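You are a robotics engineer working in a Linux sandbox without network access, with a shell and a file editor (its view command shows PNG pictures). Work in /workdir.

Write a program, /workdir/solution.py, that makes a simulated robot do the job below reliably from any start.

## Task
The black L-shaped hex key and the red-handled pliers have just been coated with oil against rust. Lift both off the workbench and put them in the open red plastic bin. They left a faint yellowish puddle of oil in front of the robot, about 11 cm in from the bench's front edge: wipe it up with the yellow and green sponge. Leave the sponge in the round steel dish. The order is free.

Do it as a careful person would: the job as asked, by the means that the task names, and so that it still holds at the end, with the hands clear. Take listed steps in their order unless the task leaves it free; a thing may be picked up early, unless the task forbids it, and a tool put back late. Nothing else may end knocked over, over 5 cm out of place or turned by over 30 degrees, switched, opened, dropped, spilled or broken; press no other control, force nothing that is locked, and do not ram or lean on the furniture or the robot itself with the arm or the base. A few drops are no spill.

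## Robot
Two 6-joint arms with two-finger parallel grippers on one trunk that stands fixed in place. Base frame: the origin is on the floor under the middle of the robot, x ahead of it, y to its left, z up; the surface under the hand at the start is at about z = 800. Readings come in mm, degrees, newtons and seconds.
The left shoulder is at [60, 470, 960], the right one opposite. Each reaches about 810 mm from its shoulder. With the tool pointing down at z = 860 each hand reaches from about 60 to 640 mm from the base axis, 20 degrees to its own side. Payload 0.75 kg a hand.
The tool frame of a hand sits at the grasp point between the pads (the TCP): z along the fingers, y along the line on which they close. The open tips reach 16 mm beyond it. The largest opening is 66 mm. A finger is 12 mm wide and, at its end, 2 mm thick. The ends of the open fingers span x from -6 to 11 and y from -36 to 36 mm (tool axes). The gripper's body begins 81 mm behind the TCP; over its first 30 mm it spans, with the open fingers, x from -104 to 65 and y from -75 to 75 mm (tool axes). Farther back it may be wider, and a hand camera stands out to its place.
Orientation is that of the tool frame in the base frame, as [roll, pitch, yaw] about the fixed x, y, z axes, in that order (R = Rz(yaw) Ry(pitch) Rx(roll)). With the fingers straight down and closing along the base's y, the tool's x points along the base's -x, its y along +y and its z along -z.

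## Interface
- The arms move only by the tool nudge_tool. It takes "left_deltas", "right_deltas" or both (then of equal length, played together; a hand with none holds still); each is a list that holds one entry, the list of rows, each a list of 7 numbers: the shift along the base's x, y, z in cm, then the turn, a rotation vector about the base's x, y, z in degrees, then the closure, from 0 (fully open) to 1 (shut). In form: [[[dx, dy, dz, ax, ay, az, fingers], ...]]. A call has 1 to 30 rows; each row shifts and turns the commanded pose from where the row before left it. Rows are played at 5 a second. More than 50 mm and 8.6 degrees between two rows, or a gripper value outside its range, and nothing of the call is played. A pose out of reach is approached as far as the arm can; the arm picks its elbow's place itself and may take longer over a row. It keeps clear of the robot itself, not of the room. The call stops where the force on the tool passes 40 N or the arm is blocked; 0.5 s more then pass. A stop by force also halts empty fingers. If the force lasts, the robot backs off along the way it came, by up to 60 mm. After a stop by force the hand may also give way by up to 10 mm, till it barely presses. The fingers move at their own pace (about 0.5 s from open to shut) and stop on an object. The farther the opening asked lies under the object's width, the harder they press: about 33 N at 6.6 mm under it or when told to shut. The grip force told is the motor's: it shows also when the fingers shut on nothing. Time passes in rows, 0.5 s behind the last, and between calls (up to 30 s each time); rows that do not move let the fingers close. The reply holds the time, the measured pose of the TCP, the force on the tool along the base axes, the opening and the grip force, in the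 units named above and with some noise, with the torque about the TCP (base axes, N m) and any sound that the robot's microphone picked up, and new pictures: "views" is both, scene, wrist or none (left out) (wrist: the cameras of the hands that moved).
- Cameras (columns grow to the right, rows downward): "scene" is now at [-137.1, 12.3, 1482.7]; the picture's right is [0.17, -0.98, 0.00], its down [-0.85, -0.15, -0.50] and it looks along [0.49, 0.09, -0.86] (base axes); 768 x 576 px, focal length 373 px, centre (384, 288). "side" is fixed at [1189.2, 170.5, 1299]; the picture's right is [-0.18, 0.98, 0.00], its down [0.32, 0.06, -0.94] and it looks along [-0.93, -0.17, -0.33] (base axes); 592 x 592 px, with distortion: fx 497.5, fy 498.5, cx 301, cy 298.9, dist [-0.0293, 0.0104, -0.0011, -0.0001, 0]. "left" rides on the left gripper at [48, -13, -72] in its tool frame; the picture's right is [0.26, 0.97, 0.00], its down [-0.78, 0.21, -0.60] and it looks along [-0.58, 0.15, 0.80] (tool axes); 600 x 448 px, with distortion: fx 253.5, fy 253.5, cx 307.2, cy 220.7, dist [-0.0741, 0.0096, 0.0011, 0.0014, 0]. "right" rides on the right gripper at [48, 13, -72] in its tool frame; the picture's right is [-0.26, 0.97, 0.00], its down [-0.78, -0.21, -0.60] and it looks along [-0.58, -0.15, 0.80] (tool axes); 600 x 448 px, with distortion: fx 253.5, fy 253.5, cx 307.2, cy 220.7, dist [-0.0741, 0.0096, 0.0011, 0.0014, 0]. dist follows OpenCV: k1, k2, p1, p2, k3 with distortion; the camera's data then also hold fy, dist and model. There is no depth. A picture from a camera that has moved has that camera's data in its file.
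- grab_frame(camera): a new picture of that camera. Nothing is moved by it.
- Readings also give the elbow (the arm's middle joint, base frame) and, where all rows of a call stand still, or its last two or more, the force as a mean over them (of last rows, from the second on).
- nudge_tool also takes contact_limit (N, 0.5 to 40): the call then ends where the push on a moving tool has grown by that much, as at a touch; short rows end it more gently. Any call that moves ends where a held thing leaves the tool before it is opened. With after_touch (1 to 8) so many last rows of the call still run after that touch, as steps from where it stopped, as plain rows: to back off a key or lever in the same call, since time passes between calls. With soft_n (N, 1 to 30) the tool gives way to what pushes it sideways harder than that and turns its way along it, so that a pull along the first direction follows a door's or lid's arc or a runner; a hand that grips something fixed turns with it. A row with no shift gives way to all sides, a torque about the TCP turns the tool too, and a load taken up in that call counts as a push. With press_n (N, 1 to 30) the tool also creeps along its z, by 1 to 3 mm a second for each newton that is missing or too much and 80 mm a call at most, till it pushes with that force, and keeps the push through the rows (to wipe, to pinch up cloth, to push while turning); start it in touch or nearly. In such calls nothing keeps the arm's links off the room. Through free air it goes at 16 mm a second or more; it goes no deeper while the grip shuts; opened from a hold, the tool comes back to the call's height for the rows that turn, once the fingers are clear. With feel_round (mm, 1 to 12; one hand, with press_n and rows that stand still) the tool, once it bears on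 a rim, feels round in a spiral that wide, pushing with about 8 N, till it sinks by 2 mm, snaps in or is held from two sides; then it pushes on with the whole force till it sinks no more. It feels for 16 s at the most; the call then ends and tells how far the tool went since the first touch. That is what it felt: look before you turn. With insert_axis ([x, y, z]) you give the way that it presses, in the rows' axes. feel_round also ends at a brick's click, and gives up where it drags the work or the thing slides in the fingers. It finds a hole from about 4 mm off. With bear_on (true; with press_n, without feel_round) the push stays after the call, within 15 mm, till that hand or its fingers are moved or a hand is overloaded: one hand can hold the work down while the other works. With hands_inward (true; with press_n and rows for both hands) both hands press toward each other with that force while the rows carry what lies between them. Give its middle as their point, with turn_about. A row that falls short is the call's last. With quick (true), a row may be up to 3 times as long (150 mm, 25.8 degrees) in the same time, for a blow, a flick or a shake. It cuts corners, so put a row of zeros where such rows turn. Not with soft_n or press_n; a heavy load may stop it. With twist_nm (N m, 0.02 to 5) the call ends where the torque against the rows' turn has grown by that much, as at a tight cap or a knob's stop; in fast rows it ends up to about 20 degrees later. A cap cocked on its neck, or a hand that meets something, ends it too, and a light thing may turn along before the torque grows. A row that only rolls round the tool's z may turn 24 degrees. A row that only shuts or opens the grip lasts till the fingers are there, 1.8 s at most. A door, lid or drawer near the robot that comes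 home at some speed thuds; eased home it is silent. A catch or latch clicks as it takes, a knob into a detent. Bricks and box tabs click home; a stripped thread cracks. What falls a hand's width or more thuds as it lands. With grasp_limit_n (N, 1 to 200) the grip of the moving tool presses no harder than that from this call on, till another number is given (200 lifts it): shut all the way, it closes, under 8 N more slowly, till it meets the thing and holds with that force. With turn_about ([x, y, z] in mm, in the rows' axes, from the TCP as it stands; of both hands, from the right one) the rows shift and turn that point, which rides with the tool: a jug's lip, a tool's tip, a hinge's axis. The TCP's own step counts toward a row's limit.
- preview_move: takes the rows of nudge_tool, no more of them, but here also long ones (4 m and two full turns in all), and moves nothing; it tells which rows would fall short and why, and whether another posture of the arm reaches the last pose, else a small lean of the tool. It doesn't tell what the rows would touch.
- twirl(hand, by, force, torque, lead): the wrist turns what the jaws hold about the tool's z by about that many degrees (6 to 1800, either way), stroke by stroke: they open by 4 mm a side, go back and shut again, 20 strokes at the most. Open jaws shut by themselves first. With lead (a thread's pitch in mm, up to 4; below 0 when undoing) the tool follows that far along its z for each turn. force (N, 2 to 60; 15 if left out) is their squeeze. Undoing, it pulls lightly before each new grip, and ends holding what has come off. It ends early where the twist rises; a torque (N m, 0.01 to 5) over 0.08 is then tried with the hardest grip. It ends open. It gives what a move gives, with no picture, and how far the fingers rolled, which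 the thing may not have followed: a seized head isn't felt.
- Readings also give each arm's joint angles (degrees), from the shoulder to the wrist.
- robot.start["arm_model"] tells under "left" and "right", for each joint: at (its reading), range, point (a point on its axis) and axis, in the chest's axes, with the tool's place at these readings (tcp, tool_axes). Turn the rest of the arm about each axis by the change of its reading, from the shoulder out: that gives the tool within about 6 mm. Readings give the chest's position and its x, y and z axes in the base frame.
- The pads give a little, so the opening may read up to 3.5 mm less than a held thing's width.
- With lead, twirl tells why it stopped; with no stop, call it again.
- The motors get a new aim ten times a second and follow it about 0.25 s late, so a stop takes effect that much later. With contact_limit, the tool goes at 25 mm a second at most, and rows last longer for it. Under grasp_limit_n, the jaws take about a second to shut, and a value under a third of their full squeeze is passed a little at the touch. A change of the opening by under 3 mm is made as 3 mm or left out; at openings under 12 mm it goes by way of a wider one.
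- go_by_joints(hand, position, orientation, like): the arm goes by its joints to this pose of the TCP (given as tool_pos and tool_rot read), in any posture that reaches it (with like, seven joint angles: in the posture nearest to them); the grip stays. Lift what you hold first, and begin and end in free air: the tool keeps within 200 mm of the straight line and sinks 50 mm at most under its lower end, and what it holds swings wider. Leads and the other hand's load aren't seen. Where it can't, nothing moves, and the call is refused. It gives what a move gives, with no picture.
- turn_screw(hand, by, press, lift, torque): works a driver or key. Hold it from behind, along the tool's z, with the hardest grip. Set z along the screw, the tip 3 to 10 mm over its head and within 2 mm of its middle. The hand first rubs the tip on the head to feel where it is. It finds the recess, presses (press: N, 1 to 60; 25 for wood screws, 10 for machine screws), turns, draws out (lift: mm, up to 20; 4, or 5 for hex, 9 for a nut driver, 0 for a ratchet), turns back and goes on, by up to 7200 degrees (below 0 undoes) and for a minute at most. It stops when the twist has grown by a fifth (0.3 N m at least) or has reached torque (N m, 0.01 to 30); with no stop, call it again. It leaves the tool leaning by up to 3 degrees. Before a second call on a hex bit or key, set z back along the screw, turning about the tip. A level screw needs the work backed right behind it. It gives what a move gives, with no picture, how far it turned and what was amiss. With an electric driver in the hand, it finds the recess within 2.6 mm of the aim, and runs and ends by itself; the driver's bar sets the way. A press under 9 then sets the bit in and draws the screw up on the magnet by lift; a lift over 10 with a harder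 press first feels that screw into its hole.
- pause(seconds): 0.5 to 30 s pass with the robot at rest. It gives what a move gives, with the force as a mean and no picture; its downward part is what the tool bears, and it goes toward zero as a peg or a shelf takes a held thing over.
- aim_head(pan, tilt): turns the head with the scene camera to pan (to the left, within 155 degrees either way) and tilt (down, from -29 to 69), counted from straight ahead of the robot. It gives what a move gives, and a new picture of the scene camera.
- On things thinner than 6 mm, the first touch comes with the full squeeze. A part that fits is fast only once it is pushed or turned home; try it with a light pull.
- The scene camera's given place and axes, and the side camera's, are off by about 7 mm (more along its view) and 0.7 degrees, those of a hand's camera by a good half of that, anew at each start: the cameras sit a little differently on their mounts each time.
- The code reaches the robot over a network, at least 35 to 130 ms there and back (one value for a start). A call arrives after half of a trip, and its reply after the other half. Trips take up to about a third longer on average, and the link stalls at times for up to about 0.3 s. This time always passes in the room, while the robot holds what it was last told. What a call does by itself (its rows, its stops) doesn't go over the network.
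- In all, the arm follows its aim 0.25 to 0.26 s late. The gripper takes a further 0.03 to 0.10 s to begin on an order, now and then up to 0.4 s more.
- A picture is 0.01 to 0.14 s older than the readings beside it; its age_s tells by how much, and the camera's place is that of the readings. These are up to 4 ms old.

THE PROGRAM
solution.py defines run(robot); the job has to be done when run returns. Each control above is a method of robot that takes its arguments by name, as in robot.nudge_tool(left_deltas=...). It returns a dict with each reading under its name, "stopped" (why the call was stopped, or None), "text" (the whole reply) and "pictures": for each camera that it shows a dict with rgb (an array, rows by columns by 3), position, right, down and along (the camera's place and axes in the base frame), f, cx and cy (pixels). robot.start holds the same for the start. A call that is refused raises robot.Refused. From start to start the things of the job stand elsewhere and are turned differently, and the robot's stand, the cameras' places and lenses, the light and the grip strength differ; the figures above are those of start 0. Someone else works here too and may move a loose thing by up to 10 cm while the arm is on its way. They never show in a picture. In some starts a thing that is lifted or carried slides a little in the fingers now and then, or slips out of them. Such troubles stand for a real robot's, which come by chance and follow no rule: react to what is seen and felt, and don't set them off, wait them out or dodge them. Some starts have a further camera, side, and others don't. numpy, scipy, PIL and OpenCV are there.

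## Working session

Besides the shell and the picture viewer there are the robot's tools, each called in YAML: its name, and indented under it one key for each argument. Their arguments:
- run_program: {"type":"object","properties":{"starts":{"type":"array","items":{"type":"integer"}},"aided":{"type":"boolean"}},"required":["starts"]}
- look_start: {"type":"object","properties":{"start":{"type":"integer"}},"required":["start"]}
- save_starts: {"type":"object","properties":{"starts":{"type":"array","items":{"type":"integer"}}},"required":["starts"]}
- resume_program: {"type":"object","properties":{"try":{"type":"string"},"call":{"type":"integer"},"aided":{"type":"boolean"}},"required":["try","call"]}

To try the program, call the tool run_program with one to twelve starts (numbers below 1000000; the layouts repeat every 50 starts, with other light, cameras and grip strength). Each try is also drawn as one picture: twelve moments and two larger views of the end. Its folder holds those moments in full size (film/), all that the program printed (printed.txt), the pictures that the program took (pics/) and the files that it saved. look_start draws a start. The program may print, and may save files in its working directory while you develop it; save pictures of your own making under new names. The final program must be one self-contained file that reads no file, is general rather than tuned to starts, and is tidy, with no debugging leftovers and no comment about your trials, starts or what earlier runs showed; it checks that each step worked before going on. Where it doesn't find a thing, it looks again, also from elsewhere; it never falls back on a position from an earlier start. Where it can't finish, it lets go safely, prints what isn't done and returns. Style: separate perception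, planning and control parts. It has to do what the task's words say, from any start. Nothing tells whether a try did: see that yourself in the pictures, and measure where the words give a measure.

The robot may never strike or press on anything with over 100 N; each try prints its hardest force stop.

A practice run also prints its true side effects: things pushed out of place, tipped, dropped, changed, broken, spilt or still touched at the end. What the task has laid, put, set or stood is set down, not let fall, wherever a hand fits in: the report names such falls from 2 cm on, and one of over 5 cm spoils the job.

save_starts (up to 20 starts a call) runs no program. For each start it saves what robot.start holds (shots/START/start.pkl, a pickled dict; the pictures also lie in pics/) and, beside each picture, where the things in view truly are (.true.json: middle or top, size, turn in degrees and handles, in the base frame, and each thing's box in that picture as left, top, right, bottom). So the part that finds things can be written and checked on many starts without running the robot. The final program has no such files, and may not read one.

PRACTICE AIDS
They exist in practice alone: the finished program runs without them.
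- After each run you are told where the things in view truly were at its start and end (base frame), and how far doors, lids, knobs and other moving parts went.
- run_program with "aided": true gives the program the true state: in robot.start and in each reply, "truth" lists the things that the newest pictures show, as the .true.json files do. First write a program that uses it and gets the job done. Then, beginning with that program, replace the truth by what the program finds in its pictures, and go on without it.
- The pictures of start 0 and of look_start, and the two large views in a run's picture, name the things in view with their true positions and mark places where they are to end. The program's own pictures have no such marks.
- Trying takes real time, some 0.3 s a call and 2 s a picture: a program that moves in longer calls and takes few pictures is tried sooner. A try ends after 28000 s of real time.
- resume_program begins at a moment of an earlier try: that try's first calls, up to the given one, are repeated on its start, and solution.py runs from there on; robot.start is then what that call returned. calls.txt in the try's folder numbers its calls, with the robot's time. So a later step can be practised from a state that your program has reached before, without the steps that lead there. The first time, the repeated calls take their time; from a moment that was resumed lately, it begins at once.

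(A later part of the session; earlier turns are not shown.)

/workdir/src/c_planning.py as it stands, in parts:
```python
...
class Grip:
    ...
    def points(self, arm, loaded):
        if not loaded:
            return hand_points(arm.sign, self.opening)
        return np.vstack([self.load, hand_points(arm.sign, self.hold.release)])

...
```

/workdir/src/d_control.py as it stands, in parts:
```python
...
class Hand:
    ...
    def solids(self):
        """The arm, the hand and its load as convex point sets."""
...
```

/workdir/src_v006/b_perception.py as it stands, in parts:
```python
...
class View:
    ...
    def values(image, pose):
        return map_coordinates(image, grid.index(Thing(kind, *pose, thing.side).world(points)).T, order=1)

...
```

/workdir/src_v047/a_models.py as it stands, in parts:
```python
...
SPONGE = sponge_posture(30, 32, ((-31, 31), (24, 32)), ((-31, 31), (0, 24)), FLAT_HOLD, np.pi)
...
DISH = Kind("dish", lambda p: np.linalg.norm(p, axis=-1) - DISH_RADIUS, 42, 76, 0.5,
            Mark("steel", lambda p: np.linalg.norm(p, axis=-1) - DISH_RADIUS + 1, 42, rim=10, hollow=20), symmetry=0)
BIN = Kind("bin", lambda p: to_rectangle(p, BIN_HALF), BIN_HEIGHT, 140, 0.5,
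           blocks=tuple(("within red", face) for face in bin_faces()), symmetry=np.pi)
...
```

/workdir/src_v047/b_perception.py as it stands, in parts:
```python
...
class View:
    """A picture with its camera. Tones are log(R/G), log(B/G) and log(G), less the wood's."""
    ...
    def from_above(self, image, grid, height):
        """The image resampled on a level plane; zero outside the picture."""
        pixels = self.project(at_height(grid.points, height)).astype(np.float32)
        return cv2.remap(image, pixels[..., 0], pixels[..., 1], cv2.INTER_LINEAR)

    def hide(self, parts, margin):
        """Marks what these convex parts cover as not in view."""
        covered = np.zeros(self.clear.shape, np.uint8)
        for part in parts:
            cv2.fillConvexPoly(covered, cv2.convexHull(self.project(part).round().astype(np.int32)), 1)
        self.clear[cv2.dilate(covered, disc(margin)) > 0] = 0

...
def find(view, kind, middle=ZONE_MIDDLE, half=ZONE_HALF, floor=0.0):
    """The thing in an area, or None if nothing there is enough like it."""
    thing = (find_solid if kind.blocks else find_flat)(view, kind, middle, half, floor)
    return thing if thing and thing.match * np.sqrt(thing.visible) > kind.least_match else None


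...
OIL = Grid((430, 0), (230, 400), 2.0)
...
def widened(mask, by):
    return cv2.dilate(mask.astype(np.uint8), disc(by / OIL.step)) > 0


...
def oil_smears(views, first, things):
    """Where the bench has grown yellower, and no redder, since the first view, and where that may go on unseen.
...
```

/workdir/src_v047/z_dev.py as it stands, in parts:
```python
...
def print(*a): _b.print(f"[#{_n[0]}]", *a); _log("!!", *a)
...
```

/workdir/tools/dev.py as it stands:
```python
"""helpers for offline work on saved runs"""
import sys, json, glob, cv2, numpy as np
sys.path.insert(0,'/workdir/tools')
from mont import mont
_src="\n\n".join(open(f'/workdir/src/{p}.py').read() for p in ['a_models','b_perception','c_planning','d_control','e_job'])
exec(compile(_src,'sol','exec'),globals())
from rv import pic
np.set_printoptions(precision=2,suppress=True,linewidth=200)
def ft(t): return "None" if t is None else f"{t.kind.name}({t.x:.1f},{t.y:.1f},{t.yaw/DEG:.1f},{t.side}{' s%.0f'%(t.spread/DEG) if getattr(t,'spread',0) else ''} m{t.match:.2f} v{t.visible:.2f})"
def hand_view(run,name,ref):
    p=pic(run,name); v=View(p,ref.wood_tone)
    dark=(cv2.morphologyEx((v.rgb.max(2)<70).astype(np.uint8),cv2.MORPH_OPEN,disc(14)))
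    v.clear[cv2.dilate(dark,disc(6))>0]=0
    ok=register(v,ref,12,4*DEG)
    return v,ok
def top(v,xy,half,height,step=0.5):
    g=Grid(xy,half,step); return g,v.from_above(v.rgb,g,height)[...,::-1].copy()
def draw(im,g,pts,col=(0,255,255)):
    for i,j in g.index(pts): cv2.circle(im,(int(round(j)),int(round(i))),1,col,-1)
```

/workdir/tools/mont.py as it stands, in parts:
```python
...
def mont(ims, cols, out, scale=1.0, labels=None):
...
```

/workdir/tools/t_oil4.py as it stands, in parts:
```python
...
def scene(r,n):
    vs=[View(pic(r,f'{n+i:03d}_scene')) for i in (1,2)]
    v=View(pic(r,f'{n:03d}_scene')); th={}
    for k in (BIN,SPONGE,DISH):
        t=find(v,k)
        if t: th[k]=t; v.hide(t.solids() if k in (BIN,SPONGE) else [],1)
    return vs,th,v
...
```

View /workdir/view/m.png

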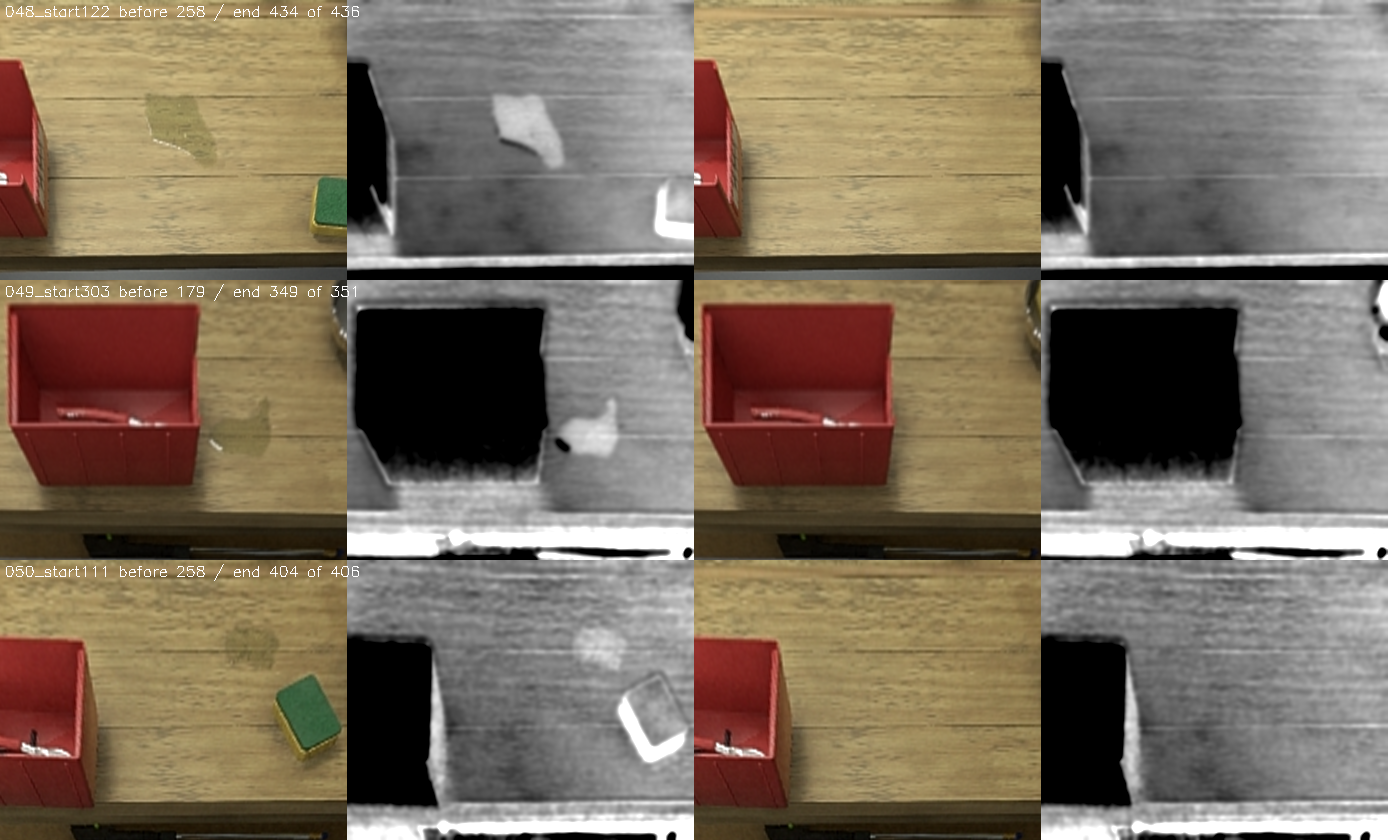

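```bash
cd /workdir && cat tools/t_oil6.py; sed -n 1,40p tools/t_oil4.py; ls runs/050_start111/pics | grep scene.png | tr '\n' ' '; grep -h "smears" runs/04[4-9]*/log.txt | cut -c1-60
```

```text
import sys,os; sys.path.insert(0,'tools')
from t_oil5 import *
ims=[];lab=[]
for r in sys.argv[1:]:
    try: tr=triples(r)
    except IndexError: continue
    ref,th0=ref_of(r)
    for t in th0: ref.hide(t.solids(),3)
    m=None; line=r
    for n in tr:
        vs,th,v=scene(r,n)
        film=oil_film(vs,th.values()); sm=oil_smears(vs,ref,th.values())
        if m is None: m,level=find_puddle(film,np.array([front_edge(v)+110,0]),[t for t in th0 if t.kind in (KEY,PLIERS)]); line+=f' puddle {m.sum()*4} str {level:.3f}'
        line+=f' | smear out of puddle <60:{(sm&~m&widened(m,60)).sum()*4} <120:{(sm&~m&widened(m,120)).sum()*4} in {(sm&m).sum()*4}'
        im=cv2.cvtColor(np.clip(film/0.08*255,0,255).astype(np.uint8),cv2.COLOR_GRAY2BGR); im[film==0]=(90,0,0); im[sm]=(0,255,0)
        cv2.drawContours(im,cv2.findContours(m.astype(np.uint8),cv2.RETR_EXTERNAL,cv2.CHAIN_APPROX_NONE)[0],-1,(0,0,255),1)
        ims.append(im[::-1,::-1][20:,110:330].copy()); lab.append(r[9:])
    print(line,flush=True)
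mont(ims,8,'view/m.png',1,lab)
"""t_oil4.py run...: film, what can be judged, and the puddle, before wiping and at the end"""
import sys,os; sys.path.insert(0,'tools')
from dev import *
import inspect
def triples(r):
    n=sorted(int(os.path.basename(f).split('_')[0]) for f in glob.glob(f'runs/{r}/pics/*_scene.png'))
    t=[n[i] for i in range(len(n)-2) if n[i+2]-n[i]==2 and n[i]>20]
    return t[0],t[-1]
def scene(r,n):
    vs=[View(pic(r,f'{n+i:03d}_scene')) for i in (1,2)]
    v=View(pic(r,f'{n:03d}_scene')); th={}
    for k in (BIN,SPONGE,DISH):
        t=find(v,k)
        if t: th[k]=t; v.hide(t.solids() if k in (BIN,SPONGE) else [],1)
    return vs,th,v
if __name__=='__main__':
    ims=[];lab=[]
    for r in sys.argv[1:]:
        m=None
        for n in triples(r):
            vs,th,v=scene(r,n)
            film=oil_film(vs,th.values())
            if m is None: m,level=find_puddle(film,np.array([front_edge(v)+110,0]),[])
            im=cv2.cvtColor(np.clip(film/0.08*255,0,255).astype(np.uint8),cv2.COLOR_GRAY2BGR); im[film==0]=(90,0,0)
            im=cv2.resize(im,None,fx=2,fy=2,interpolation=0)
            cv2.drawContours(im,cv2.findContours(cv2.resize(m.astype(np.uint8),None,fx=2,fy=2,interpolation=0),cv2.RETR_EXTERNAL,cv2.CHAIN_APPROX_NONE)[0],-1,(0,0,255),1)
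            ims.append(im[::-1,::-1][40:,250:650].copy()); lab.append(f'{r[-2:]} {level:.3f}')
    mont(ims,4,'view/m.png',1,lab)
254_scene.png 255_scene.png 258_scene.png 259_scene.png 260_scene.png 261_scene.png 262_scene.png 264_scene.png 299_scene.png 306_scene.png 373_scene.png 384_scene.png 404_scene.png 405_scene.png 406_scene.png   smears 0 oil left 0 mm2; film max 0.004 mean -0.005 of 0.0
  smears 0 oil left 0 mm2; film max 0.015 mean -0.000 of 0.1
  smears 0 oil left 0 mm2; film max 0.014 mean -0.000 of 0.0
  smears 0 oil left 0 mm2; film max 0.020 mean -0.003 of 0.0
  smears 0 oil left 0 mm2; film max 0.013 mean -0.004 of 0.0
  smears 0 oil left 0 mm2; film max 0.008 mean -0.004 of 0.0
  smears 0 oil left 0 mm2; film max 0.012 mean -0.000 of 0.0
  smears 0 oil left 0 mm2; film max 0.010 mean -0.001 of 0.0
  smears 0 oil left 0 mm2; film max 0.016 mean -0.000 of 0.0
  smears 0 oil left 0 mm2; film max 0.010 mean -0.001 of 0.0
  smears 0 oil left 0 mm2; film max 0.006 mean -0.002 of 0.0
  smears 0 oil left 0 mm2; film max 0.012 mean -0.003 of 0.0
```

```bash
cd /workdir && python - <<'E'
import sys; sys.path.insert(0,'tools')
from t_oil5 import *
r='050_start111'
ref=View(pic(r,'259_scene'))
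th0=[t for t in (find(ref,k) for k in (BIN,SPONGE,DISH)) if t]
for t in th0: ref.hide(t.solids(),3)
vs,th,v=scene(r,404)
sm=oil_smears(vs,ref,th.values()); print(sm.sum()*4, OIL.points[sm].mean(0) if sm.any() else None,[ft(t) for t in th0])
ims=[]
for w in (ref,vs[0]):
    im=cv2.resize(w.from_above(w.rgb,OIL,0)[...,::-1].copy(),None,fx=2,fy=2)
    cv2.drawContours(im,cv2.findContours(cv2.resize(widened(sm,6).astype(np.uint8),None,fx=2,fy=2,interpolation=0),cv2.RETR_EXTERNAL,cv2.CHAIN_APPROX_NONE)[0],-1,(255,0,255),1)
    ims.append(im[::-1,::-1].copy())
mont(ims,1,'view/m.png',1,['first','end'])
E
```

```text
236 [ 650.27 -242.85] ['bin(323.1,230.3,86.6,1 m0.86 v1.00)', 'sponge(370.8,-194.8,28.6,1 m0.74 v1.00)', 'dish(438.2,-338.3,-2.3,1 m0.82 v1.00)']
```

View /workdir/view/m.png

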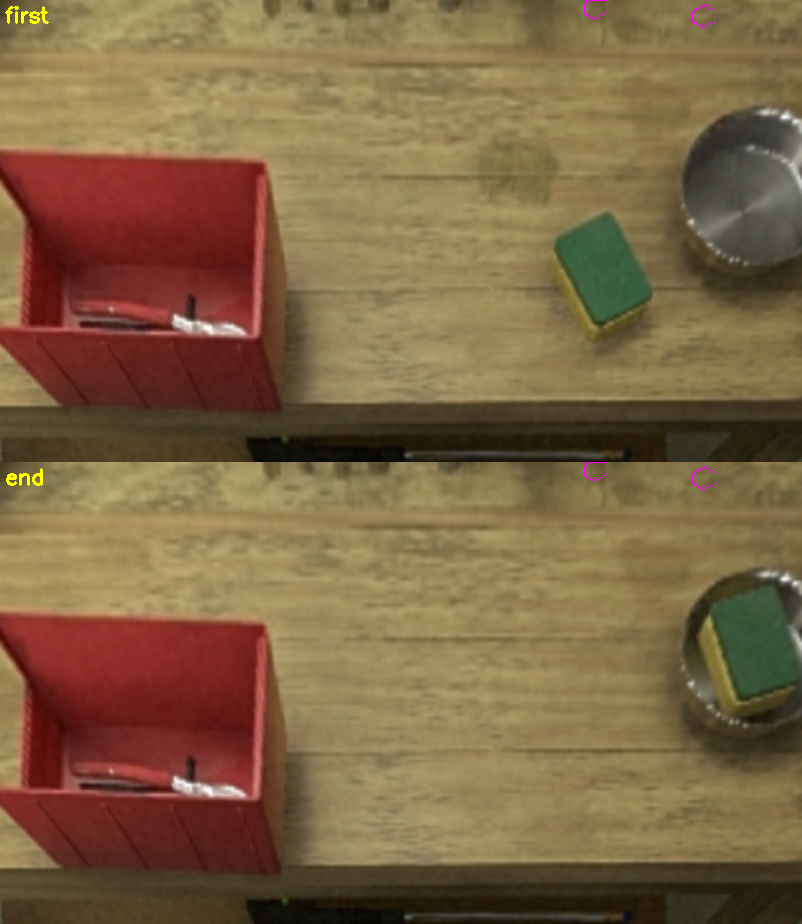

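```bash
cd /workdir && ./build.sh && awk 'length>120' solution.py | wc -l && wc -l solution.py && python -m pyflakes solution.py 2>&1 | head; grep -n "open(\|imwrite\|truth\|start [0-9]" solution.py; sed -n '/^def plan_strokes/,/^def plan_sponging/p' solution.py; sed -n 1,431p src/b_perception.py
```

```text
0
1841 solution.py
python3.13: No module named pyflakes
1390:    def open(self, opening):
1398:        self.open(opening)
1621:            hand.open(grip.hold.widths[1] + 2)
1634:        hand.open(MAX_OPENING - 8)
1635:        hand.open(MAX_OPENING)
1667:            hand.open(grip.hold.release)
def plan_strokes(arm, grip, oil, yaw, terrain):
    """Broadside strokes of the sponge at one yaw, in lanes side by side; the plan's pose is the row of their ends."""
    plans, step, hand = [], 8.0, hand_points(arm.sign, grip.hold.widths[1])
    sinking = np.interp(hand[:, 2], (-60, 0), (16, 6))    # the sponge gives, and the wrist nods as it drags
    points = np.vstack([grip.load, hand + np.outer(sinking, (0, 0, 1))])
    sponge = Thing(grip.kind, *oil.mean(0), yaw)
    pose, local = grip.pose(sponge), sponge.local(oil)
    (left, near), (right, far) = local.min(0), local.max(0)
    inset = min(25, (right - left) / 2)
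    usual, spare = list(span(left + inset, right - inset, 40)), [left + 46, right - 46]
    lanes = []
    for lane in usual + spare:
        stops = np.array([(lane, y) for y in span(near - 20, far + 20, step)])
        places = sponge.world(stops + grip.hold.point)
        costs = strain(arm, pose, places) + skew(arm, pose, places)
        costs[terrain.from_edge(grip.load @ orientation(pose).T, places) < -10] = np.inf
        rubs = step * (grip.kind.outline(local[::3, None] - stops) < -5)
        lanes.append((places, costs, crowding(pose, places, points, terrain), rubs))
    for most_crowded in (0, 0.5):
        ends, cost, rubbed, missed = [], 0.0, 0.0, 1.0
        for number, (places, costs, crowded, rubs) in enumerate(lanes):
            run = longest_run(np.isfinite(costs) & (crowded <= most_crowded))
            more = rubbed + rubs[:, run].sum(1)
            fewer = 1 - ramp(more, 0, 30).mean()
            if len(run) > 3 and (number < len(usual) or fewer < missed - 0.02):
                ends.append([np.r_[places[i], pose[2:]] for i in (run[0], run[-1])])
                cost, rubbed, missed = cost + costs[run].mean(), more, fewer
        if ends:
            ends.sort(key=lambda lane: abs((lane[0][:2] - arm.shoulder[:2]) @ spin(yaw)[:, 0]))
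            plans.append(Plan(cost / len(ends) + 2 * most_crowded + 60 * missed, np.array(ends), arm, grip))
    return cheapest(plans)


def plan_wipe(arm, grip, oil, terrain):
    """The best strokes over those of the oily points that a sponge can get at."""
    oil = oil[terrain.lowest(np.zeros((1, 3)), oil, 14) <= BENCH]
    return cheapest(plan_strokes(arm, grip, oil, yaw, terrain) for yaw in np.arange(0, 2 * np.pi, 15 * DEG) if len(oil))


def plan_sponging(sponge, oil, dish, terrain):
# ======================================================================================
# Perception
# ======================================================================================

class Grid:
    """A raster on the bench; rows run along x and columns along y."""

    def __init__(self, middle, half, step):
        half = np.broadcast_to(half, 2)
        self.step = step
        self.origin = np.array(middle[:2], float) - half
        self.shape = tuple(int(2 * h / step) + 1 for h in half)

    def xy(self, index):
        return self.origin + np.asarray(index) * self.step

    def index(self, xy):
        return (np.asarray(xy)[..., :2] - self.origin) / self.step

    @cached_property
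    def points(self):
        return self.xy(np.moveaxis(np.indices(self.shape), 0, -1))


def disc(radius):
    size = 2 * int(round(radius)) + 1
    return cv2.getStructuringElement(cv2.MORPH_ELLIPSE, (size, size))


def blur(image, sigma):
    rows, columns = np.broadcast_to(sigma, 2)
    return cv2.GaussianBlur(image.astype(np.float32), (0, 0), sigmaX=float(columns), sigmaY=float(rows))


def masked_blur(image, mask, sigma):
    return blur(image * mask, sigma) / (blur(mask, sigma) + 1e-4)


def climb(score, start, steps, tolerance=0.02):
    """The nearest maximum of score."""
    start, steps = np.array(start, float), np.array(steps, float)
    simplex = np.vstack([np.zeros(len(start)), np.eye(len(start))])
    found = minimize(lambda x: -score(start + x * steps), simplex[0], method="Nelder-Mead",
                     options={"initial_simplex": simplex, "xatol": tolerance, "fatol": 1e-3})
    return start + found.x * steps


class View:
    """A picture with its camera. Tones are log(R/G), log(B/G) and log(G), less the wood's."""

    def __init__(self, picture, wood_tone=None):
        self.rgb = np.ascontiguousarray(picture["rgb"])
        self.position = np.array(picture["position"], float)
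        axes = np.array([picture["right"], picture["down"], picture["along"]]).T
        self.axes = Rotation.from_matrix(axes).as_matrix()
        self.focal = np.array([picture["f"], picture.get("fy", picture["f"])])
        self.centre = np.array([picture["cx"], picture["cy"]])
        self.distortion = picture.get("dist")
        self.registered = False
        self.clear = np.ones(self.rgb.shape[:2], np.float32)
        red, green, blue = np.moveaxis(np.log(blur(self.rgb, 0.6) + 4), -1, 0)
        tones = np.dstack([red - green, blue - green, green])
        self.wood_tone = self._wood_tone(tones, wood_tone)
        self.tones = tones - self.wood_tone

    def _wood_tone(self, tones, earlier):
        grid = Grid(ZONE_MIDDLE, (170, 500), 4)
        samples = self.from_above(tones, grid, 0)[self.from_above(self.clear, grid, 0) > 0.99]
        tone = np.array([0.11, -0.38, 4.8], np.float32) if earlier is None else earlier
        windows = [(0.25, 0.22, 1.1), (0.1, 0.12, 0.6)] if earlier is None else [(0.08, 0.1, 0.6)]
        for window in windows:
            alike = samples[np.all(np.abs(samples - tone) < window, axis=1)]
            if len(alike) > 300:
                tone = np.median(alike, axis=0)
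        return tone

    def project(self, points):
        seen = (points - self.position) @ self.axes
        x, y = np.moveaxis(np.clip(seen[..., :2] / np.maximum(seen[..., 2:], 1e-3), -2, 2), -1, 0)
        if self.distortion is not None:
            k1, k2, p1, p2, k3 = self.distortion
            r2 = x * x + y * y
            gain = 1 + r2 * (k1 + r2 * (k2 + r2 * k3))
            x, y = (x * gain + 2 * p1 * x * y + p2 * (r2 + 2 * x * x),
                    y * gain + p1 * (r2 + 2 * y * y) + 2 * p2 * x * y)
        return np.stack([x, y], -1) * self.focal + self.centre

    def from_above(self, image, grid, height):
        """The image resampled on a level plane; zero outside the picture."""
        pixels = self.project(at_height(grid.points, height)).astype(np.float32)
        return cv2.remap(image, pixels[..., 0], pixels[..., 1], cv2.INTER_LINEAR)

    def hide(self, parts, margin):
        """Marks what these convex parts cover as not in view."""
        covered = np.zeros(self.clear.shape, np.uint8)
        for part in parts:
            cv2.fillConvexPoly(covered, cv2.convexHull(self.project(part).round().astype(np.int32)), 1)
        self.clear[cv2.dilate(covered, disc(margin)) > 0] = 0

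    @cached_property
    def colours(self):
        """For each colour, how surely each pixel has it."""
        u, v, light = np.moveaxis(self.tones, -1, 0)
        red, green = ramp(u, 0.14, 0.34), ramp(u, -0.18, -0.34) * ramp(v, 0.35, 0.25)
        grey = ramp(v, 0.08, 0.2) * ramp(np.abs(u + 0.1), 0.25, 0.15)
        yellow = ramp(0.2 * np.clip(light, 0, 0.5) - v, 0.12, 0.24) * (1 - green) * (1 - red)
        wood = (np.abs(u) < 0.11) & (v < 0.13) & (v > -0.25) & (light > -0.85) & (light < 0.45)
        framed = cv2.erode(binary_fill_holes(red > 0.3).astype(np.float32), disc(1))    # as the bin's label is
        return {"red": red, "within red": np.maximum(red, framed), "green": green, "yellow": yellow,
                "steel": grey, "wood": wood.astype(np.float32)}


# ---- where the cameras are -----------------------------------------------------------

CHANGE_UNITS = (5, 5, 5, 0.03, 0.03, 0.03)    # like amounts of a camera's shift and of its turn


def wood_grain(view, grid, finest):
    """The bench's grain from above, at even contrast, and where it shows."""
    wood = cv2.morphologyEx(view.colours["wood"], cv2.MORPH_CLOSE, np.ones((2, 2), np.uint8))
    shows = view.from_above(cv2.erode(wood, np.ones((5, 5), np.uint8)) * view.clear, grid, 0) > 0.99
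    light = view.from_above(view.tones[..., 2], grid, 0)
    grain = (masked_blur(light, shows, finest / grid.step) - masked_blur(light, shows, 9 / grid.step)) * shows
    contrast = np.sqrt(masked_blur(grain * grain, shows, 20 / grid.step)) + 0.01
    return np.clip(grain / contrast, -2, 2).astype(np.float32), shows.astype(np.float32)


def match_patches(grain, shows, reference, reference_shows, reach, size=26):
    """For patches of grain: their places, their places in the reference, and the likeness."""
    padded, matches = np.pad(reference, reach), []
    for i, j in product(*(range(0, n - size, size // 2) for n in grain.shape)):
        patch, mask = grain[i:i + size, j:j + size], shows[i:i + size, j:j + size]
        if mask.mean() < 0.5 or reference_shows[i:i + size, j:j + size].mean() < 0.5:
            continue
        area = padded[i:i + size + 2 * reach, j:j + size + 2 * reach]
        energy = np.maximum(cv2.matchTemplate(area * area, mask, cv2.TM_CCORR), 0.2 * size * size)
        like = cv2.matchTemplate(area, patch, cv2.TM_CCORR) / np.sqrt((patch * patch).sum() * energy + 1e-6)
        u, v = np.unravel_index(like.argmax(), like.shape)
        if like[u, v] > 0.3 and 0 < u < 2 * reach and 0 < v < 2 * reach:
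            fine = [(a - c) / (2 * (a - 2 * b + c) - 1e-9) for a, b, c in (like[u - 1:u + 2, v], like[u, v - 1:v + 2])]
            place = np.argwhere(mask).mean(0) + (i, j)
            matches.append([*place, *(place + (u - reach, v - reach) + fine), like[u, v]])
    matches = np.array(matches).reshape(-1, 5)
    return matches[:, :2], matches[:, 2:4], matches[:, 4]


def grid_under(view):
    height = view.position[2] - BENCH
    return Grid(view.position + view.axes[:, 2] * height * 0.6, min(300, 1.3 * height + 40), 2.0)


def on_bench(position, rays, change):
    """Where a camera's rays meet the bench once the camera is shifted and turned by the change."""
    start, ways = position + change[:3], rays @ turned(change[3:]).T
    return start[:2] + ways[:, :2] * ((BENCH - start[2]) / ways[:, 2:])


def tempered(misses, likeness, scale):
    """Residuals in which misses far beyond the scale count for little."""
    square = (misses * misses).sum(1) + 1e-9
    return (misses * (2 * likeness * np.sqrt(np.log1p(square / scale ** 2) / square))[:, None]).ravel()


def register(view, reference, doubt, doubt_angle):
    """Corrects the view's camera so that its wood grain lies on the reference's. False if it can't."""
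    position, axes, grid = view.position, view.axes, grid_under(view)
    known = wood_grain(reference, grid, 1.5)
    change, agree = np.zeros(6), np.zeros(0, bool)
    widest = 2 * doubt + 2 * doubt_angle * (position[2] - BENCH)
    for reach, scales in ((widest, (12, 6, 3)), (12, (4, 2)), (6, (1.5,))):
        here, there, likeness = match_patches(*wood_grain(view, grid, 2.2), *known, int(reach / grid.step))
        if len(here) < 10:
            agree = np.zeros(0, bool)
            break
        rays = (at_height(grid.xy(here), 0) - view.position) @ view.axes @ axes.T

        def misses(x):
            return on_bench(position, rays, x) - grid.xy(there)

        def residuals(x, scale):
            return np.r_[tempered(misses(x), likeness, scale), x[:3] / doubt, x[3:] / doubt_angle]

        for scale in scales:
            change = least_squares(residuals, change, args=(scale,), method="lm", max_nfev=200, x_scale=CHANGE_UNITS).x
        view.position, view.axes = position + change[:3], turned(change[3:]) @ axes
        agree = (np.linalg.norm(misses(change), axis=1) < 2.5) & (likeness > 0.55)
    if agree.sum() >= 14 and agree.mean() > 0.55:
        return True
    view.position, view.axes = position, axes
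    return False


def mount_error(head, looks):
    """The shift and turn that put the head's camera right.

    Each look is a hand's view registered to the head's, and how far that took the hand from its reading.
    With the head's camera right, the grain has the same shape in both and the hands are where they read."""
    pairs = []
    for view, shift in looks:
        grid = grid_under(view)
        here, there, likeness = match_patches(*wood_grain(view, grid, 2.2), *wood_grain(head, grid, 1.5), 4)
        pairs.append((view.position, at_height(grid.xy(here), 0) - view.position,
                      at_height(grid.xy(there), 0) - head.position, likeness, shift))

    def residuals(x):
        parts, scale = [x[:3] / 7, x[3:6] / (0.7 * DEG)], 1 + x[2] / (head.position[2] - BENCH)
        for (position, rays, head_rays, likeness, shift), change in zip(pairs, x[6:].reshape(-1, 6)):
            misses = on_bench(position, rays, change) - on_bench(head.position, head_rays, x[:6])
            parts += [tempered(misses / scale, likeness, 1.0), (shift + change[:3]) / 7]
        return np.concatenate(parts)

    units = np.tile(CHANGE_UNITS, 1 + len(pairs))
    return least_squares(residuals, 0 * units, x_scale=units).x[:6]


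def camera_offset(view, tcp, tool, sign):
    """How far a hand's camera sits from its nominal place (tool axes), by the open fingertips.

    Returns the offset and how crisply the fingertips showed."""
    outline = TIP_OUTLINE * [1, sign, 1]
    share = np.linspace(0.1, 0.9, 9)[:, None]
    bright = np.log(blur(view.rgb.max(2), 0.8) + 10)

    def contrast(image, offset):
        pixels = view.project((outline - offset) @ tool.T + tcp)
        starts, ways = pixels[:, :-1, None], np.diff(pixels, axis=1)[:, :, None]
        outward = ways[..., ::-1] * [1, -1] / np.linalg.norm(ways, axis=-1, keepdims=True)
        outward *= 1.5 * sign * np.array([1, -1])[:, None, None, None]
        outer, inner = (map_coordinates(image, np.moveaxis(starts + ways * share + s * outward, -1, 0)[::-1], order=1)
                        for s in (1, -1))
        return np.clip(outer - inner, -1, 1.5).mean()

    soft = blur(bright, 2)
    offset = max(corners(span(-9, 9, 1.5), span(-7.5, 7.5, 1.5), span(-9, 9, 3)), key=lambda o: contrast(soft, o))
    for image in (soft, bright):
        offset = climb(lambda o: contrast(image, o), offset, (1, 1, 1))
    return offset, contrast(bright, offset)


# ---- where the things are ------------------------------------------------------------

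@lru_cache(None)
def template(mark, radius):
    """Points in and round a mark, with weights that sum to 1/2 and to -1/2."""
    axis = span(-radius - mark.rim, radius + mark.rim, 1.5)
    points = np.stack(np.meshgrid(axis, axis), -1).reshape(-1, 2)
    depth = mark.outline(points)
    inside, around = (depth < 0) & (depth > -mark.hollow), (depth > 0) & (depth < mark.rim)
    weights = inside / inside.sum() / 2 - around / around.sum() / 2
    return points[inside | around], weights[inside | around]


def evidence(view, mark, grid, floor):
    """From above: 1 where the mark's colour shows and -1 where another does; and what is in view."""
    height = floor + mark.height
    clear = (view.from_above(view.clear, grid, height) > 0.99).astype(np.float32)
    if mark.colour == "thin dark":
        red_light = view.from_above(view.tones[..., 0] + view.tones[..., 2], grid, height)
        darker = cv2.morphologyEx(red_light, cv2.MORPH_BLACKHAT, disc(10 / grid.step))
        grey = view.from_above(view.colours["steel"], grid, height)
        off_platform = grid.points[..., 0] > PLATFORM_EDGE + 35
        has = (ramp(darker + 0.4 * grey, 0.3, 0.8) * off_platform).astype(np.float32)
    else:
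        has = view.from_above(view.colours[mark.colour], grid, height)
    return (2 * has - 1) * clear, clear


def refine_flat(view, thing):
    """The best fit of a flat mark close to where the thing is thought to lie.

    What the part in view leaves open stays as it was."""
    kind = thing.kind
    grid = Grid(thing.xy, kind.radius + 40, 1.0)
    points, weights = template(kind.mark, kind.radius)
    sharp, seen = evidence(view, kind.mark, grid, thing.floor)
    inside = weights > 0

    def placed(pose):
        return Thing(kind, *pose[:3], thing.side, thing.floor, np.clip(pose[3], 0, PLIERS_SPREAD) * kind.hinged)

    def fit(image, pose):
        cells = grid.index(placed(pose).world(points)).T
        has, shows = (map_coordinates(layer, cells, order=1) for layer in (image, seen))
        shares = [has[part].sum() / max(shows[part].sum(), 0.15 * part.sum()) for part in (inside, ~inside)]
        return (shares[0] - shares[1]) / 2, shows[inside].mean()

    def score(image, pose):
        return fit(image, pose)[0] - (placed(pose).shift_from(thing) / 80) ** 2 - 1e-3 * abs(pose[3] - thing.spread)

    pose = (thing.x, thing.y, thing.yaw, thing.spread)
    for image, step in ((blur(sharp, 2.5), 3), (blur(sharp, 0.8), 1)):
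        pose = climb(lambda p: score(image, p), pose, (step, step, step * DEG, 2 * step * DEG), 0.05)
    match, visible = fit(sharp, pose)
    return replace(placed(pose), match=match, visible=visible)


def find_flat(view, kind, middle, half, floor):
    """The best fit of a flat mark anywhere in an area."""
    grid = Grid(middle, np.add(half, 40), 3.0)
    image, _ = evidence(view, kind.mark, grid, floor)
    points, weights = template(kind.mark, kind.radius)
    size = 2 * int((kind.radius + kind.mark.rim + 10) / grid.step) + 1
    peaks = []
    for yaw, side, spread in product(np.arange(0, kind.symmetry, 5 * DEG) if kind.symmetry else [0.0],
                                     (1, -1) if kind.handed else (1,),
                                     np.linspace(0, PLIERS_SPREAD, 4 if kind.hinged else 1)):
        shape, kernel = Thing(kind, 0, 0, yaw, side, floor, spread), np.zeros((size, size), np.float32)
        np.add.at(kernel, tuple(np.round(shape.world(points) / grid.step).astype(int).T + size // 2), weights)
        score = cv2.filter2D(image, -1, kernel, borderType=cv2.BORDER_CONSTANT)
        best = np.unravel_index(score.argmax(), score.shape)
        x, y = grid.xy(best)
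        peaks.append((score[best], replace(shape, x=x, y=y)))
    rivals = []
    for _, thing in sorted(peaks, key=lambda peak: -peak[0]):
        if len(rivals) < 3 and all(thing.shift_from(other) > 40 for other in rivals):
            rivals.append(thing)
    return max((refine_flat(view, thing) for thing in rivals), key=lambda t: t.match * t.visible)


def refine_solid(view, thing, doubt=80.0, size=200):
    """The best fit of a thing's coloured silhouette within about doubt of where it is thought to lie."""
    colours = [colour for colour, _ in thing.kind.blocks]
    pixels = view.project(np.vstack(thing.solids()))
    zoom = size / (1.5 * np.ptp(pixels, axis=0).max() + 1)
    origin = (pixels.min(0) + pixels.max(0) - size / zoom) / 2
    to_window = np.array([[zoom, 0, -zoom * origin[0]], [0, zoom, -zoom * origin[1]]])
    clear = cv2.warpAffine(view.clear, to_window, (size, size))
    has = {colour: masked_blur(cv2.warpAffine(view.colours[colour], to_window, (size, size)), clear, size / 120) * clear
           for colour in set(colours)}

    def placed(pose):
        return replace(thing, x=pose[0], y=pose[1], yaw=pose[2])

    def fit(pose):
        """Agreeing less disagreeing pixels, those in view, and all of the silhouette."""
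        parts, drawn = placed(pose).solids(), np.zeros((size, size), np.uint8)
        outward = parts[-1].mean(0) - parts[0].mean(0)
        face = max(parts[0] @ outward)
        for i in range(len(parts))[::1 if view.position @ outward > face else -1]:
            outline = cv2.convexHull(np.round((view.project(parts[i]) - origin) * zoom * 16).astype(np.int32))
            cv2.fillConvexPoly(drawn, outline, 1 + colours.index(colours[i]), shift=4)
        agreeing, in_view = sum(has[c][drawn == 1 + colours.index(c)].sum() for c in has), clear[drawn > 0].sum()
        return 2 * agreeing - in_view, in_view, np.count_nonzero(drawn)

    pose = (thing.x, thing.y, thing.yaw)
    area = fit(pose)[2] + 1
    for step in (doubt / 12, 2.0):
        pose = climb(lambda p: fit(p)[0] / area - (placed(p).shift_from(thing) / doubt) ** 2 / 2,
                     pose, (step, step, step / thing.kind.radius), 0.15)
    balance, in_view, area = fit(pose)
    return replace(placed(pose), match=balance / max(in_view, sum(has.values()).sum(), 1), visible=in_view / (area + 1))


def find_solid(view, kind, middle, half, floor):
    """The best fit of a silhouette, in any posture, to the largest patches of its colours."""
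    grid = Grid(middle, half, 4.0)
    coloured = sum(view.colours[colour] for colour in dict(kind.blocks)) * view.clear
    patches = cv2.morphologyEx((view.from_above(coloured, grid, floor + kind.height / 2) > 0.5).astype(np.uint8),
                               cv2.MORPH_OPEN, disc(kind.radius / 30))
    _, _, stats, middles = cv2.connectedComponentsWithStats(patches)
    places = grid.xy(middles[1 + np.argsort(-stats[1:, cv2.CC_STAT_AREA])[:2], ::-1])
    fits = [refine_solid(view, Thing(posture, *place, yaw, floor=floor), 240, 80) for place, posture, yaw in
            product(places, SPONGE_POSTURES if kind == SPONGE else [kind], np.arange(0, 2 * np.pi, 45 * DEG))
            if yaw < posture.symmetry or kind is BIN]
    best = sorted(fits, key=lambda t: -t.match * t.visible)[:3]
    return max((refine_solid(view, thing) for thing in best), key=lambda t: t.match * t.visible, default=None)


def refine(view, thing):
    return (refine_solid if thing.kind.blocks else refine_flat)(view, thing)


def find(view, kind, middle=ZONE_MIDDLE, half=ZONE_HALF, floor=0.0):
    """The thing in an area, or None if nothing there is enough like it."""
    thing = (find_solid if kind.blocks else find_flat)(view, kind, middle, half, floor)
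    return thing if thing and thing.match * np.sqrt(thing.visible) > kind.least_match else None


def track(view, known, middle=ZONE_MIDDLE, half=ZONE_HALF):
    """A known thing as this view shows it; known if its place isn't in view, None if it is gone."""
    near, other = refine(view, known), find(view, known.kind, middle, half, known.floor)
    hidden = near.visible < 0.2
    if other and other.shift_from(near) > 5 and (hidden or other.match > near.match + 0.1):
        return other
    return known if hidden else near if near.match > 0.7 * known.kind.least_match else None


def follow_up(view, kind, known):
    """Where the thing is by the head camera: known as long as the view doesn't contradict it."""
    seen = track(view, known) if known else find(view, kind)
    return known if known and seen and seen.shift_from(known) < 12 else seen


def shows_in_bin(view, kind, box):
    """Whether this view, from above, shows the tool lying in the bin."""
    seen = find(view, PLIERS_ON_RED if kind is PLIERS else kind, box.xy, 90, BIN_FLOOR + 2)
    return bool(seen) and box.distance(seen.world((45, 0))) < -8


def broad_patches(colour):
    """Where a colour shows, less the thin patches that reflections make."""
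    return cv2.morphologyEx((blur(colour, 2) > 0.5).astype(np.uint8), cv2.MORPH_OPEN, disc(25))


def denting_finger(view, pose):
    """The side, along the tool's y, of a finger that has landed on the sponge and dents it; 0 for none."""
    face = max((broad_patches(view.colours[colour]) for colour in ("green", "yellow")), key=np.sum)
    outlines, _ = cv2.findContours(face, cv2.RETR_EXTERNAL, cv2.CHAIN_APPROX_NONE)
    depths = {0: 5.5}    # pixels
    for outline, side in product(sorted(outlines, key=cv2.contourArea)[-1:], (-1, 1)):
        tip = view.project(pose[:3] + orientation(pose) @ (0, side * MAX_OPENING / 2, -8))
        near = np.linalg.norm(outline[:, 0] - tip, axis=1) < 65
        if near.any() and not near.all():
            hull = cv2.convexHull(outline[~near])
            depths[side] = max(cv2.pointPolygonTest(hull, point, True) for point in outline[near, 0].astype(float))
    return max(depths, key=depths.get)


def sponge_hangs(view, pose, floor):
    """Whether the sponge looks larger than it can while it lies on the floor under the hand."""
    patches = broad_patches(view.colours["green"] + view.colours["yellow"])
    return view.from_above(patches, Grid(pose, 110, 1.0), floor + SPONGE.height).sum() > 8500


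# ---- the oil -------------------------------------------------------------------------

OIL = Grid((430, 0), (230, 400), 2.0)
OIL_INSET = 110.0    # about how far in from the bench's front edge the puddle is said to be
FAINTEST_OIL = 0.024
```

```bash
cd /workdir && rm -rf src_v051 && cp -r src src_v051 && cp solution.py solution_v051.py && md5sum solution.py
```

```text
4d0565e34f4b83d6a9bda255ae8a6104  solution.py
```

run_program:
  starts: [45,46,47,48,49]

```text
start 45: the program ran to its end; ended at 511 s after 367 calls; force stops 0; side effects: none; picture: runs/051_start45/film.png
truly, at the start (base frame, mm): hex key middle [474.0, -28.0, 805.0], turned -137.0 degrees; parts bin middle [336.0, 268.0, 862.0], turned 17.0 degrees; pliers middle [401.0, -138.0, 808.0], turned 0.0 degrees; sponge middle [286.0, -304.0, 816.0]; steel parts dish middle [468.0, -292.0, 821.0], turned 175.0 degrees; new pump inlet nut middle [611.0, -157.0, 937.0], turned to -0.0 degrees (shut 0.0, open 360.0); new pump middle [700.0, -150.0, 876.0], turned 110.0 degrees; socket middle [615.0, 80.0, 813.0], turned -115.0 degrees; socket middle [615.0, 8.0, 813.0], turned -75.0 degrees; socket middle [619.0, 44.0, 813.0], turned -95.0 degrees
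truly, at the end (base frame, mm): hex key middle [301.0, 273.0, 809.0], turned -162.0 degrees; parts bin middle [334.0, 268.0, 862.0], turned 17.0 degrees; pliers middle [349.0, 266.0, 815.0], turned 105.0 degrees; sponge middle [469.0, -292.0, 830.0]; steel parts dish middle [468.0, -292.0, 821.0], turned 175.0 degrees; right washer wheel middle [636.0, 386.0, 953.0], turned to 0.0 degrees (shut 0.0, open 360.0); new pump inlet nut middle [611.0, -157.0, 937.0], turned to -0.0 degrees (shut 0.0, open 360.0)
truly, parts that move: new pump inlet nut turns from 0 (shut) to 360 (open) degrees: -0 at the start, -0 to -0 on the way, -0 at the end; right washer wheel turns from 0 (shut) to 360 (open) degrees: 0 at the start, 0 to 0 on the way, 0 at the end; new pump soap barb slides from 0 (shut) to 0 (open) mm: 0 at the start, 0 to 0 on the way, 0 at the end
Looking again: a finger landed on the sponge.
Done.

start 46: the program ran to its end; ended at 552 s after 402 calls; force stops 0; side effects: none; picture: runs/051_start46/film.png
truly, at the start (base frame, mm): hex key middle [485.0, -62.0, 805.0], turned 85.0 degrees; parts bin middle [319.0, 219.0, 862.0], turned -15.0 degrees; pliers middle [401.0, -138.0, 808.0], turned 0.0 degrees; sponge middle [319.0, -338.0, 816.0]; steel parts dish middle [477.0, -328.0, 821.0], turned 4.0 degrees; right washer wheel middle [636.0, 386.0, 953.0], turned to 0.0 degrees (shut 0.0, open 360.0); hose coupler middle [693.0, 646.0, 1169.0], turned -135.0 degrees; new pump inlet nut middle [611.0, -157.0, 937.0], turned to -0.0 degrees (shut 0.0, open 360.0); dipstick middle [768.0, 436.0, 1101.0], turned -124.0 degrees; oil filler neck middle [780.0, 439.0, 1090.0], slid to -0.0 (shut 0.0, open 0.0); measuring jug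 middle [675.0, -560.0, 872.0], turned 60.0 degrees; new pump soap barb middle [703.0, -235.0, 880.0], slid to 0.0 (shut 0.0, open 0.0); pump bolt middle [596.0, 688.0, 806.0], turned -138.0 degrees; socket middle [678.0, 620.0, 817.0], turned -126.0 degrees; old pump inlet nut middle [766.0, 553.0, 876.0], turned to -0.0 degrees (shut 0.0, open 360.0); new pump middle [700.0, -150.0, 876.0], turned 110.0 degrees
truly, at the end (base frame, mm): hex key middle [312.0, 244.0, 809.0], turned 104.0 degrees; parts bin middle [319.0, 219.0, 862.0], turned -15.0 degrees; pliers middle [315.0, 235.0, 821.0], turned -107.0 degrees; sponge middle [476.0, -328.0, 830.0]; steel parts dish middle [477.0, -328.0, 821.0], turned 4.0 degrees; right washer wheel middle [636.0, 386.0, 953.0], turned to 0.0 degrees (shut 0.0, open 360.0); new pump inlet nut middle [611.0, -157.0, 937.0], turned to -0.0 degrees (shut 0.0, open 360.0)
truly, parts that move: right washer wheel turns from 0 (shut) to 360 (open) degrees: 0 at the start, 0 to 0 on the way, 0 at the end; new pump inlet nut turns from 0 (shut) to 360 (open) degrees: -0 at the start, -0 to -0 on the way, -0 at the end; oil filler neck slides from 0 (shut) to 0 (open) mm: -0 at the start, -0 to -0 on the way, -0 at the end; new pump soap barb slides from 0 (shut) to 0 (open) mm: 0 at the start, 0 to 0 on the way, 0 at the end; old pump inlet nut turns from 0 (shut) to 360 (open) degrees: -0 at the start, -0 to -0 on the way, -0 at the end
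Done.

start 47: the program ran to its end; ended at 777 s after 595 calls; force stops 0; side effects: none; picture: runs/051_start47/film.png
truly, at the start (base frame, mm): hex key middle [515.0, 166.0, 805.0], turned 17.0 degrees; parts bin middle [313.0, 384.0, 862.0], turned 10.0 degrees; pliers middle [406.0, 8.0, 808.0], turned -103.0 degrees; sponge middle [259.0, -135.0, 816.0]; steel parts dish middle [437.0, -273.0, 821.0], turned 1.0 degrees; new pump inlet nut middle [611.0, -7.0, 937.0], turned to -0.0 degrees (shut 0.0, open 360.0); socket middle [615.0, 230.0, 813.0], turned -115.0 degrees; socket middle [615.0, 158.0, 813.0], turned -75.0 degrees; socket middle [619.0, 194.0, 813.0], turned -95.0 degrees
truly, at the end (base frame, mm): hex key middle [299.0, 419.0, 809.0], turned 133.0 degrees; parts bin middle [314.0, 384.0, 862.0], turned 10.0 degrees; pliers middle [307.0, 405.0, 821.0], turned -76.0 degrees; sponge middle [442.0, -273.0, 846.0]; steel parts dish middle [437.0, -273.0, 821.0], turned 1.0 degrees; right washer wheel middle [636.0, 536.0, 953.0], turned to 0.0 degrees (shut 0.0, open 360.0)
truly, parts that move: new pump inlet nut turns from 0 (shut) to 360 (open) degrees: -0 at the start, -0 to -0 on the way, -0 at the end; right washer wheel turns from 0 (shut) to 360 (open) degrees: 0 at the start, 0 to 0 on the way, 0 at the end; new pump soap barb slides from 0 (shut) to 0 (open) mm: 0 at the start, 0 to 0 on the way, 0 at the end
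Looking again: the sponge slid in the fingers.
Looking again: something on the bench has moved.
Looking again: the fingers missed the sponge.
Looking again: something on the bench has moved.
Done.

start 48: the program ran to its end; ended at 474 s after 364 calls; force stops 0; side effects: none; picture: runs/051_start48/film.png
truly, at the start (base frame, mm): hex key middle [523.0, 47.0, 805.0], turned -82.0 degrees; parts bin middle [306.0, 217.0, 862.0], turned 178.0 degrees; pliers middle [416.0, -125.0, 808.0], turned -179.0 degrees; sponge middle [277.0, -261.0, 816.0]; steel parts dish middle [478.0, -347.0, 821.0], turned -86.0 degrees; new pump inlet nut middle [611.0, -157.0, 937.0], turned to -0.0 degrees (shut 0.0, open 360.0); socket middle [615.0, 8.0, 813.0], turned -75.0 degrees; socket middle [615.0, 80.0, 813.0], turned -115.0 degrees; socket middle [619.0, 44.0, 813.0], turned -95.0 degrees; socket middle [619.0, -28.0, 813.0], turned -55.0 degrees
truly, at the end (base frame, mm): hex key middle [291.0, 205.0, 809.0], turned 117.0 degrees; parts bin middle [306.0, 217.0, 862.0], turned 178.0 degrees; pliers middle [294.0, 224.0, 816.0], turned -97.0 degrees; sponge middle [474.0, -347.0, 830.0]; steel parts dish middle [478.0, -347.0, 821.0], turned -86.0 degrees; right washer wheel middle [636.0, 386.0, 953.0], turned to 0.0 degrees (shut 0.0, open 360.0); new pump inlet nut middle [611.0, -157.0, 937.0], turned to -0.0 degrees (shut 0.0, open 360.0)
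truly, parts that move: new pump inlet nut turns from 0 (shut) to 360 (open) degrees: -0 at the start, -0 to -0 on the way, -0 at the end; right washer wheel turns from 0 (shut) to 360 (open) degrees: 0 at the start, 0 to 0 on the way, 0 at the end; new pump soap barb slides from 0 (shut) to 0 (open) mm: 0 at the start, 0 to 0 on the way, 0 at the end
Done.

start 49: the program ran to its end; ended at 465 s after 341 calls; force stops 0; side effects: pliers was let fall 3 cm into its place; picture: runs/051_start49/film.png
truly, at the start (base frame, mm): hex key middle [478.0, 25.0, 805.0], turned 124.0 degrees; parts bin middle [326.0, 317.0, 862.0], turned -70.0 degrees; pliers middle [401.0, -88.0, 808.0], turned 0.0 degrees; sponge middle [318.0, -166.0, 816.0]; steel parts dish middle [475.0, -258.0, 821.0], turned -4.0 degrees; new pump inlet nut middle [611.0, -107.0, 937.0], turned to -0.0 degrees (shut 0.0, open 360.0)
truly, at the end (base frame, mm): hex key middle [295.0, 301.0, 809.0], turned 97.0 degrees; parts bin middle [326.0, 317.0, 862.0], turned -70.0 degrees; pliers middle [336.0, 334.0, 815.0], turned -160.0 degrees; sponge middle [477.0, -256.0, 830.0]; steel parts dish middle [475.0, -258.0, 821.0], turned -4.0 degrees; right washer wheel middle [635.0, 437.0, 953.0], turned to 0.0 degrees (shut 0.0, open 360.0)
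truly, parts that move: new pump inlet nut turns from 0 (shut) to 360 (open) degrees: -0 at the start, -0 to -0 on the way, -0 at the end; right washer wheel turns from 0 (shut) to 360 (open) degrees: 0 at the start, 0 to 0 on the way, 0 at the end; new pump soap barb slides from 0 (shut) to 0 (open) mm: 0 at the start, 0 to 0 on the way, 0 at the end
Done.
```

```bash
cd /workdir && python tools/oilcheck.py 051_start45 051_start46 051_start47 051_start48 051_start49
```

```text
(no output)
```

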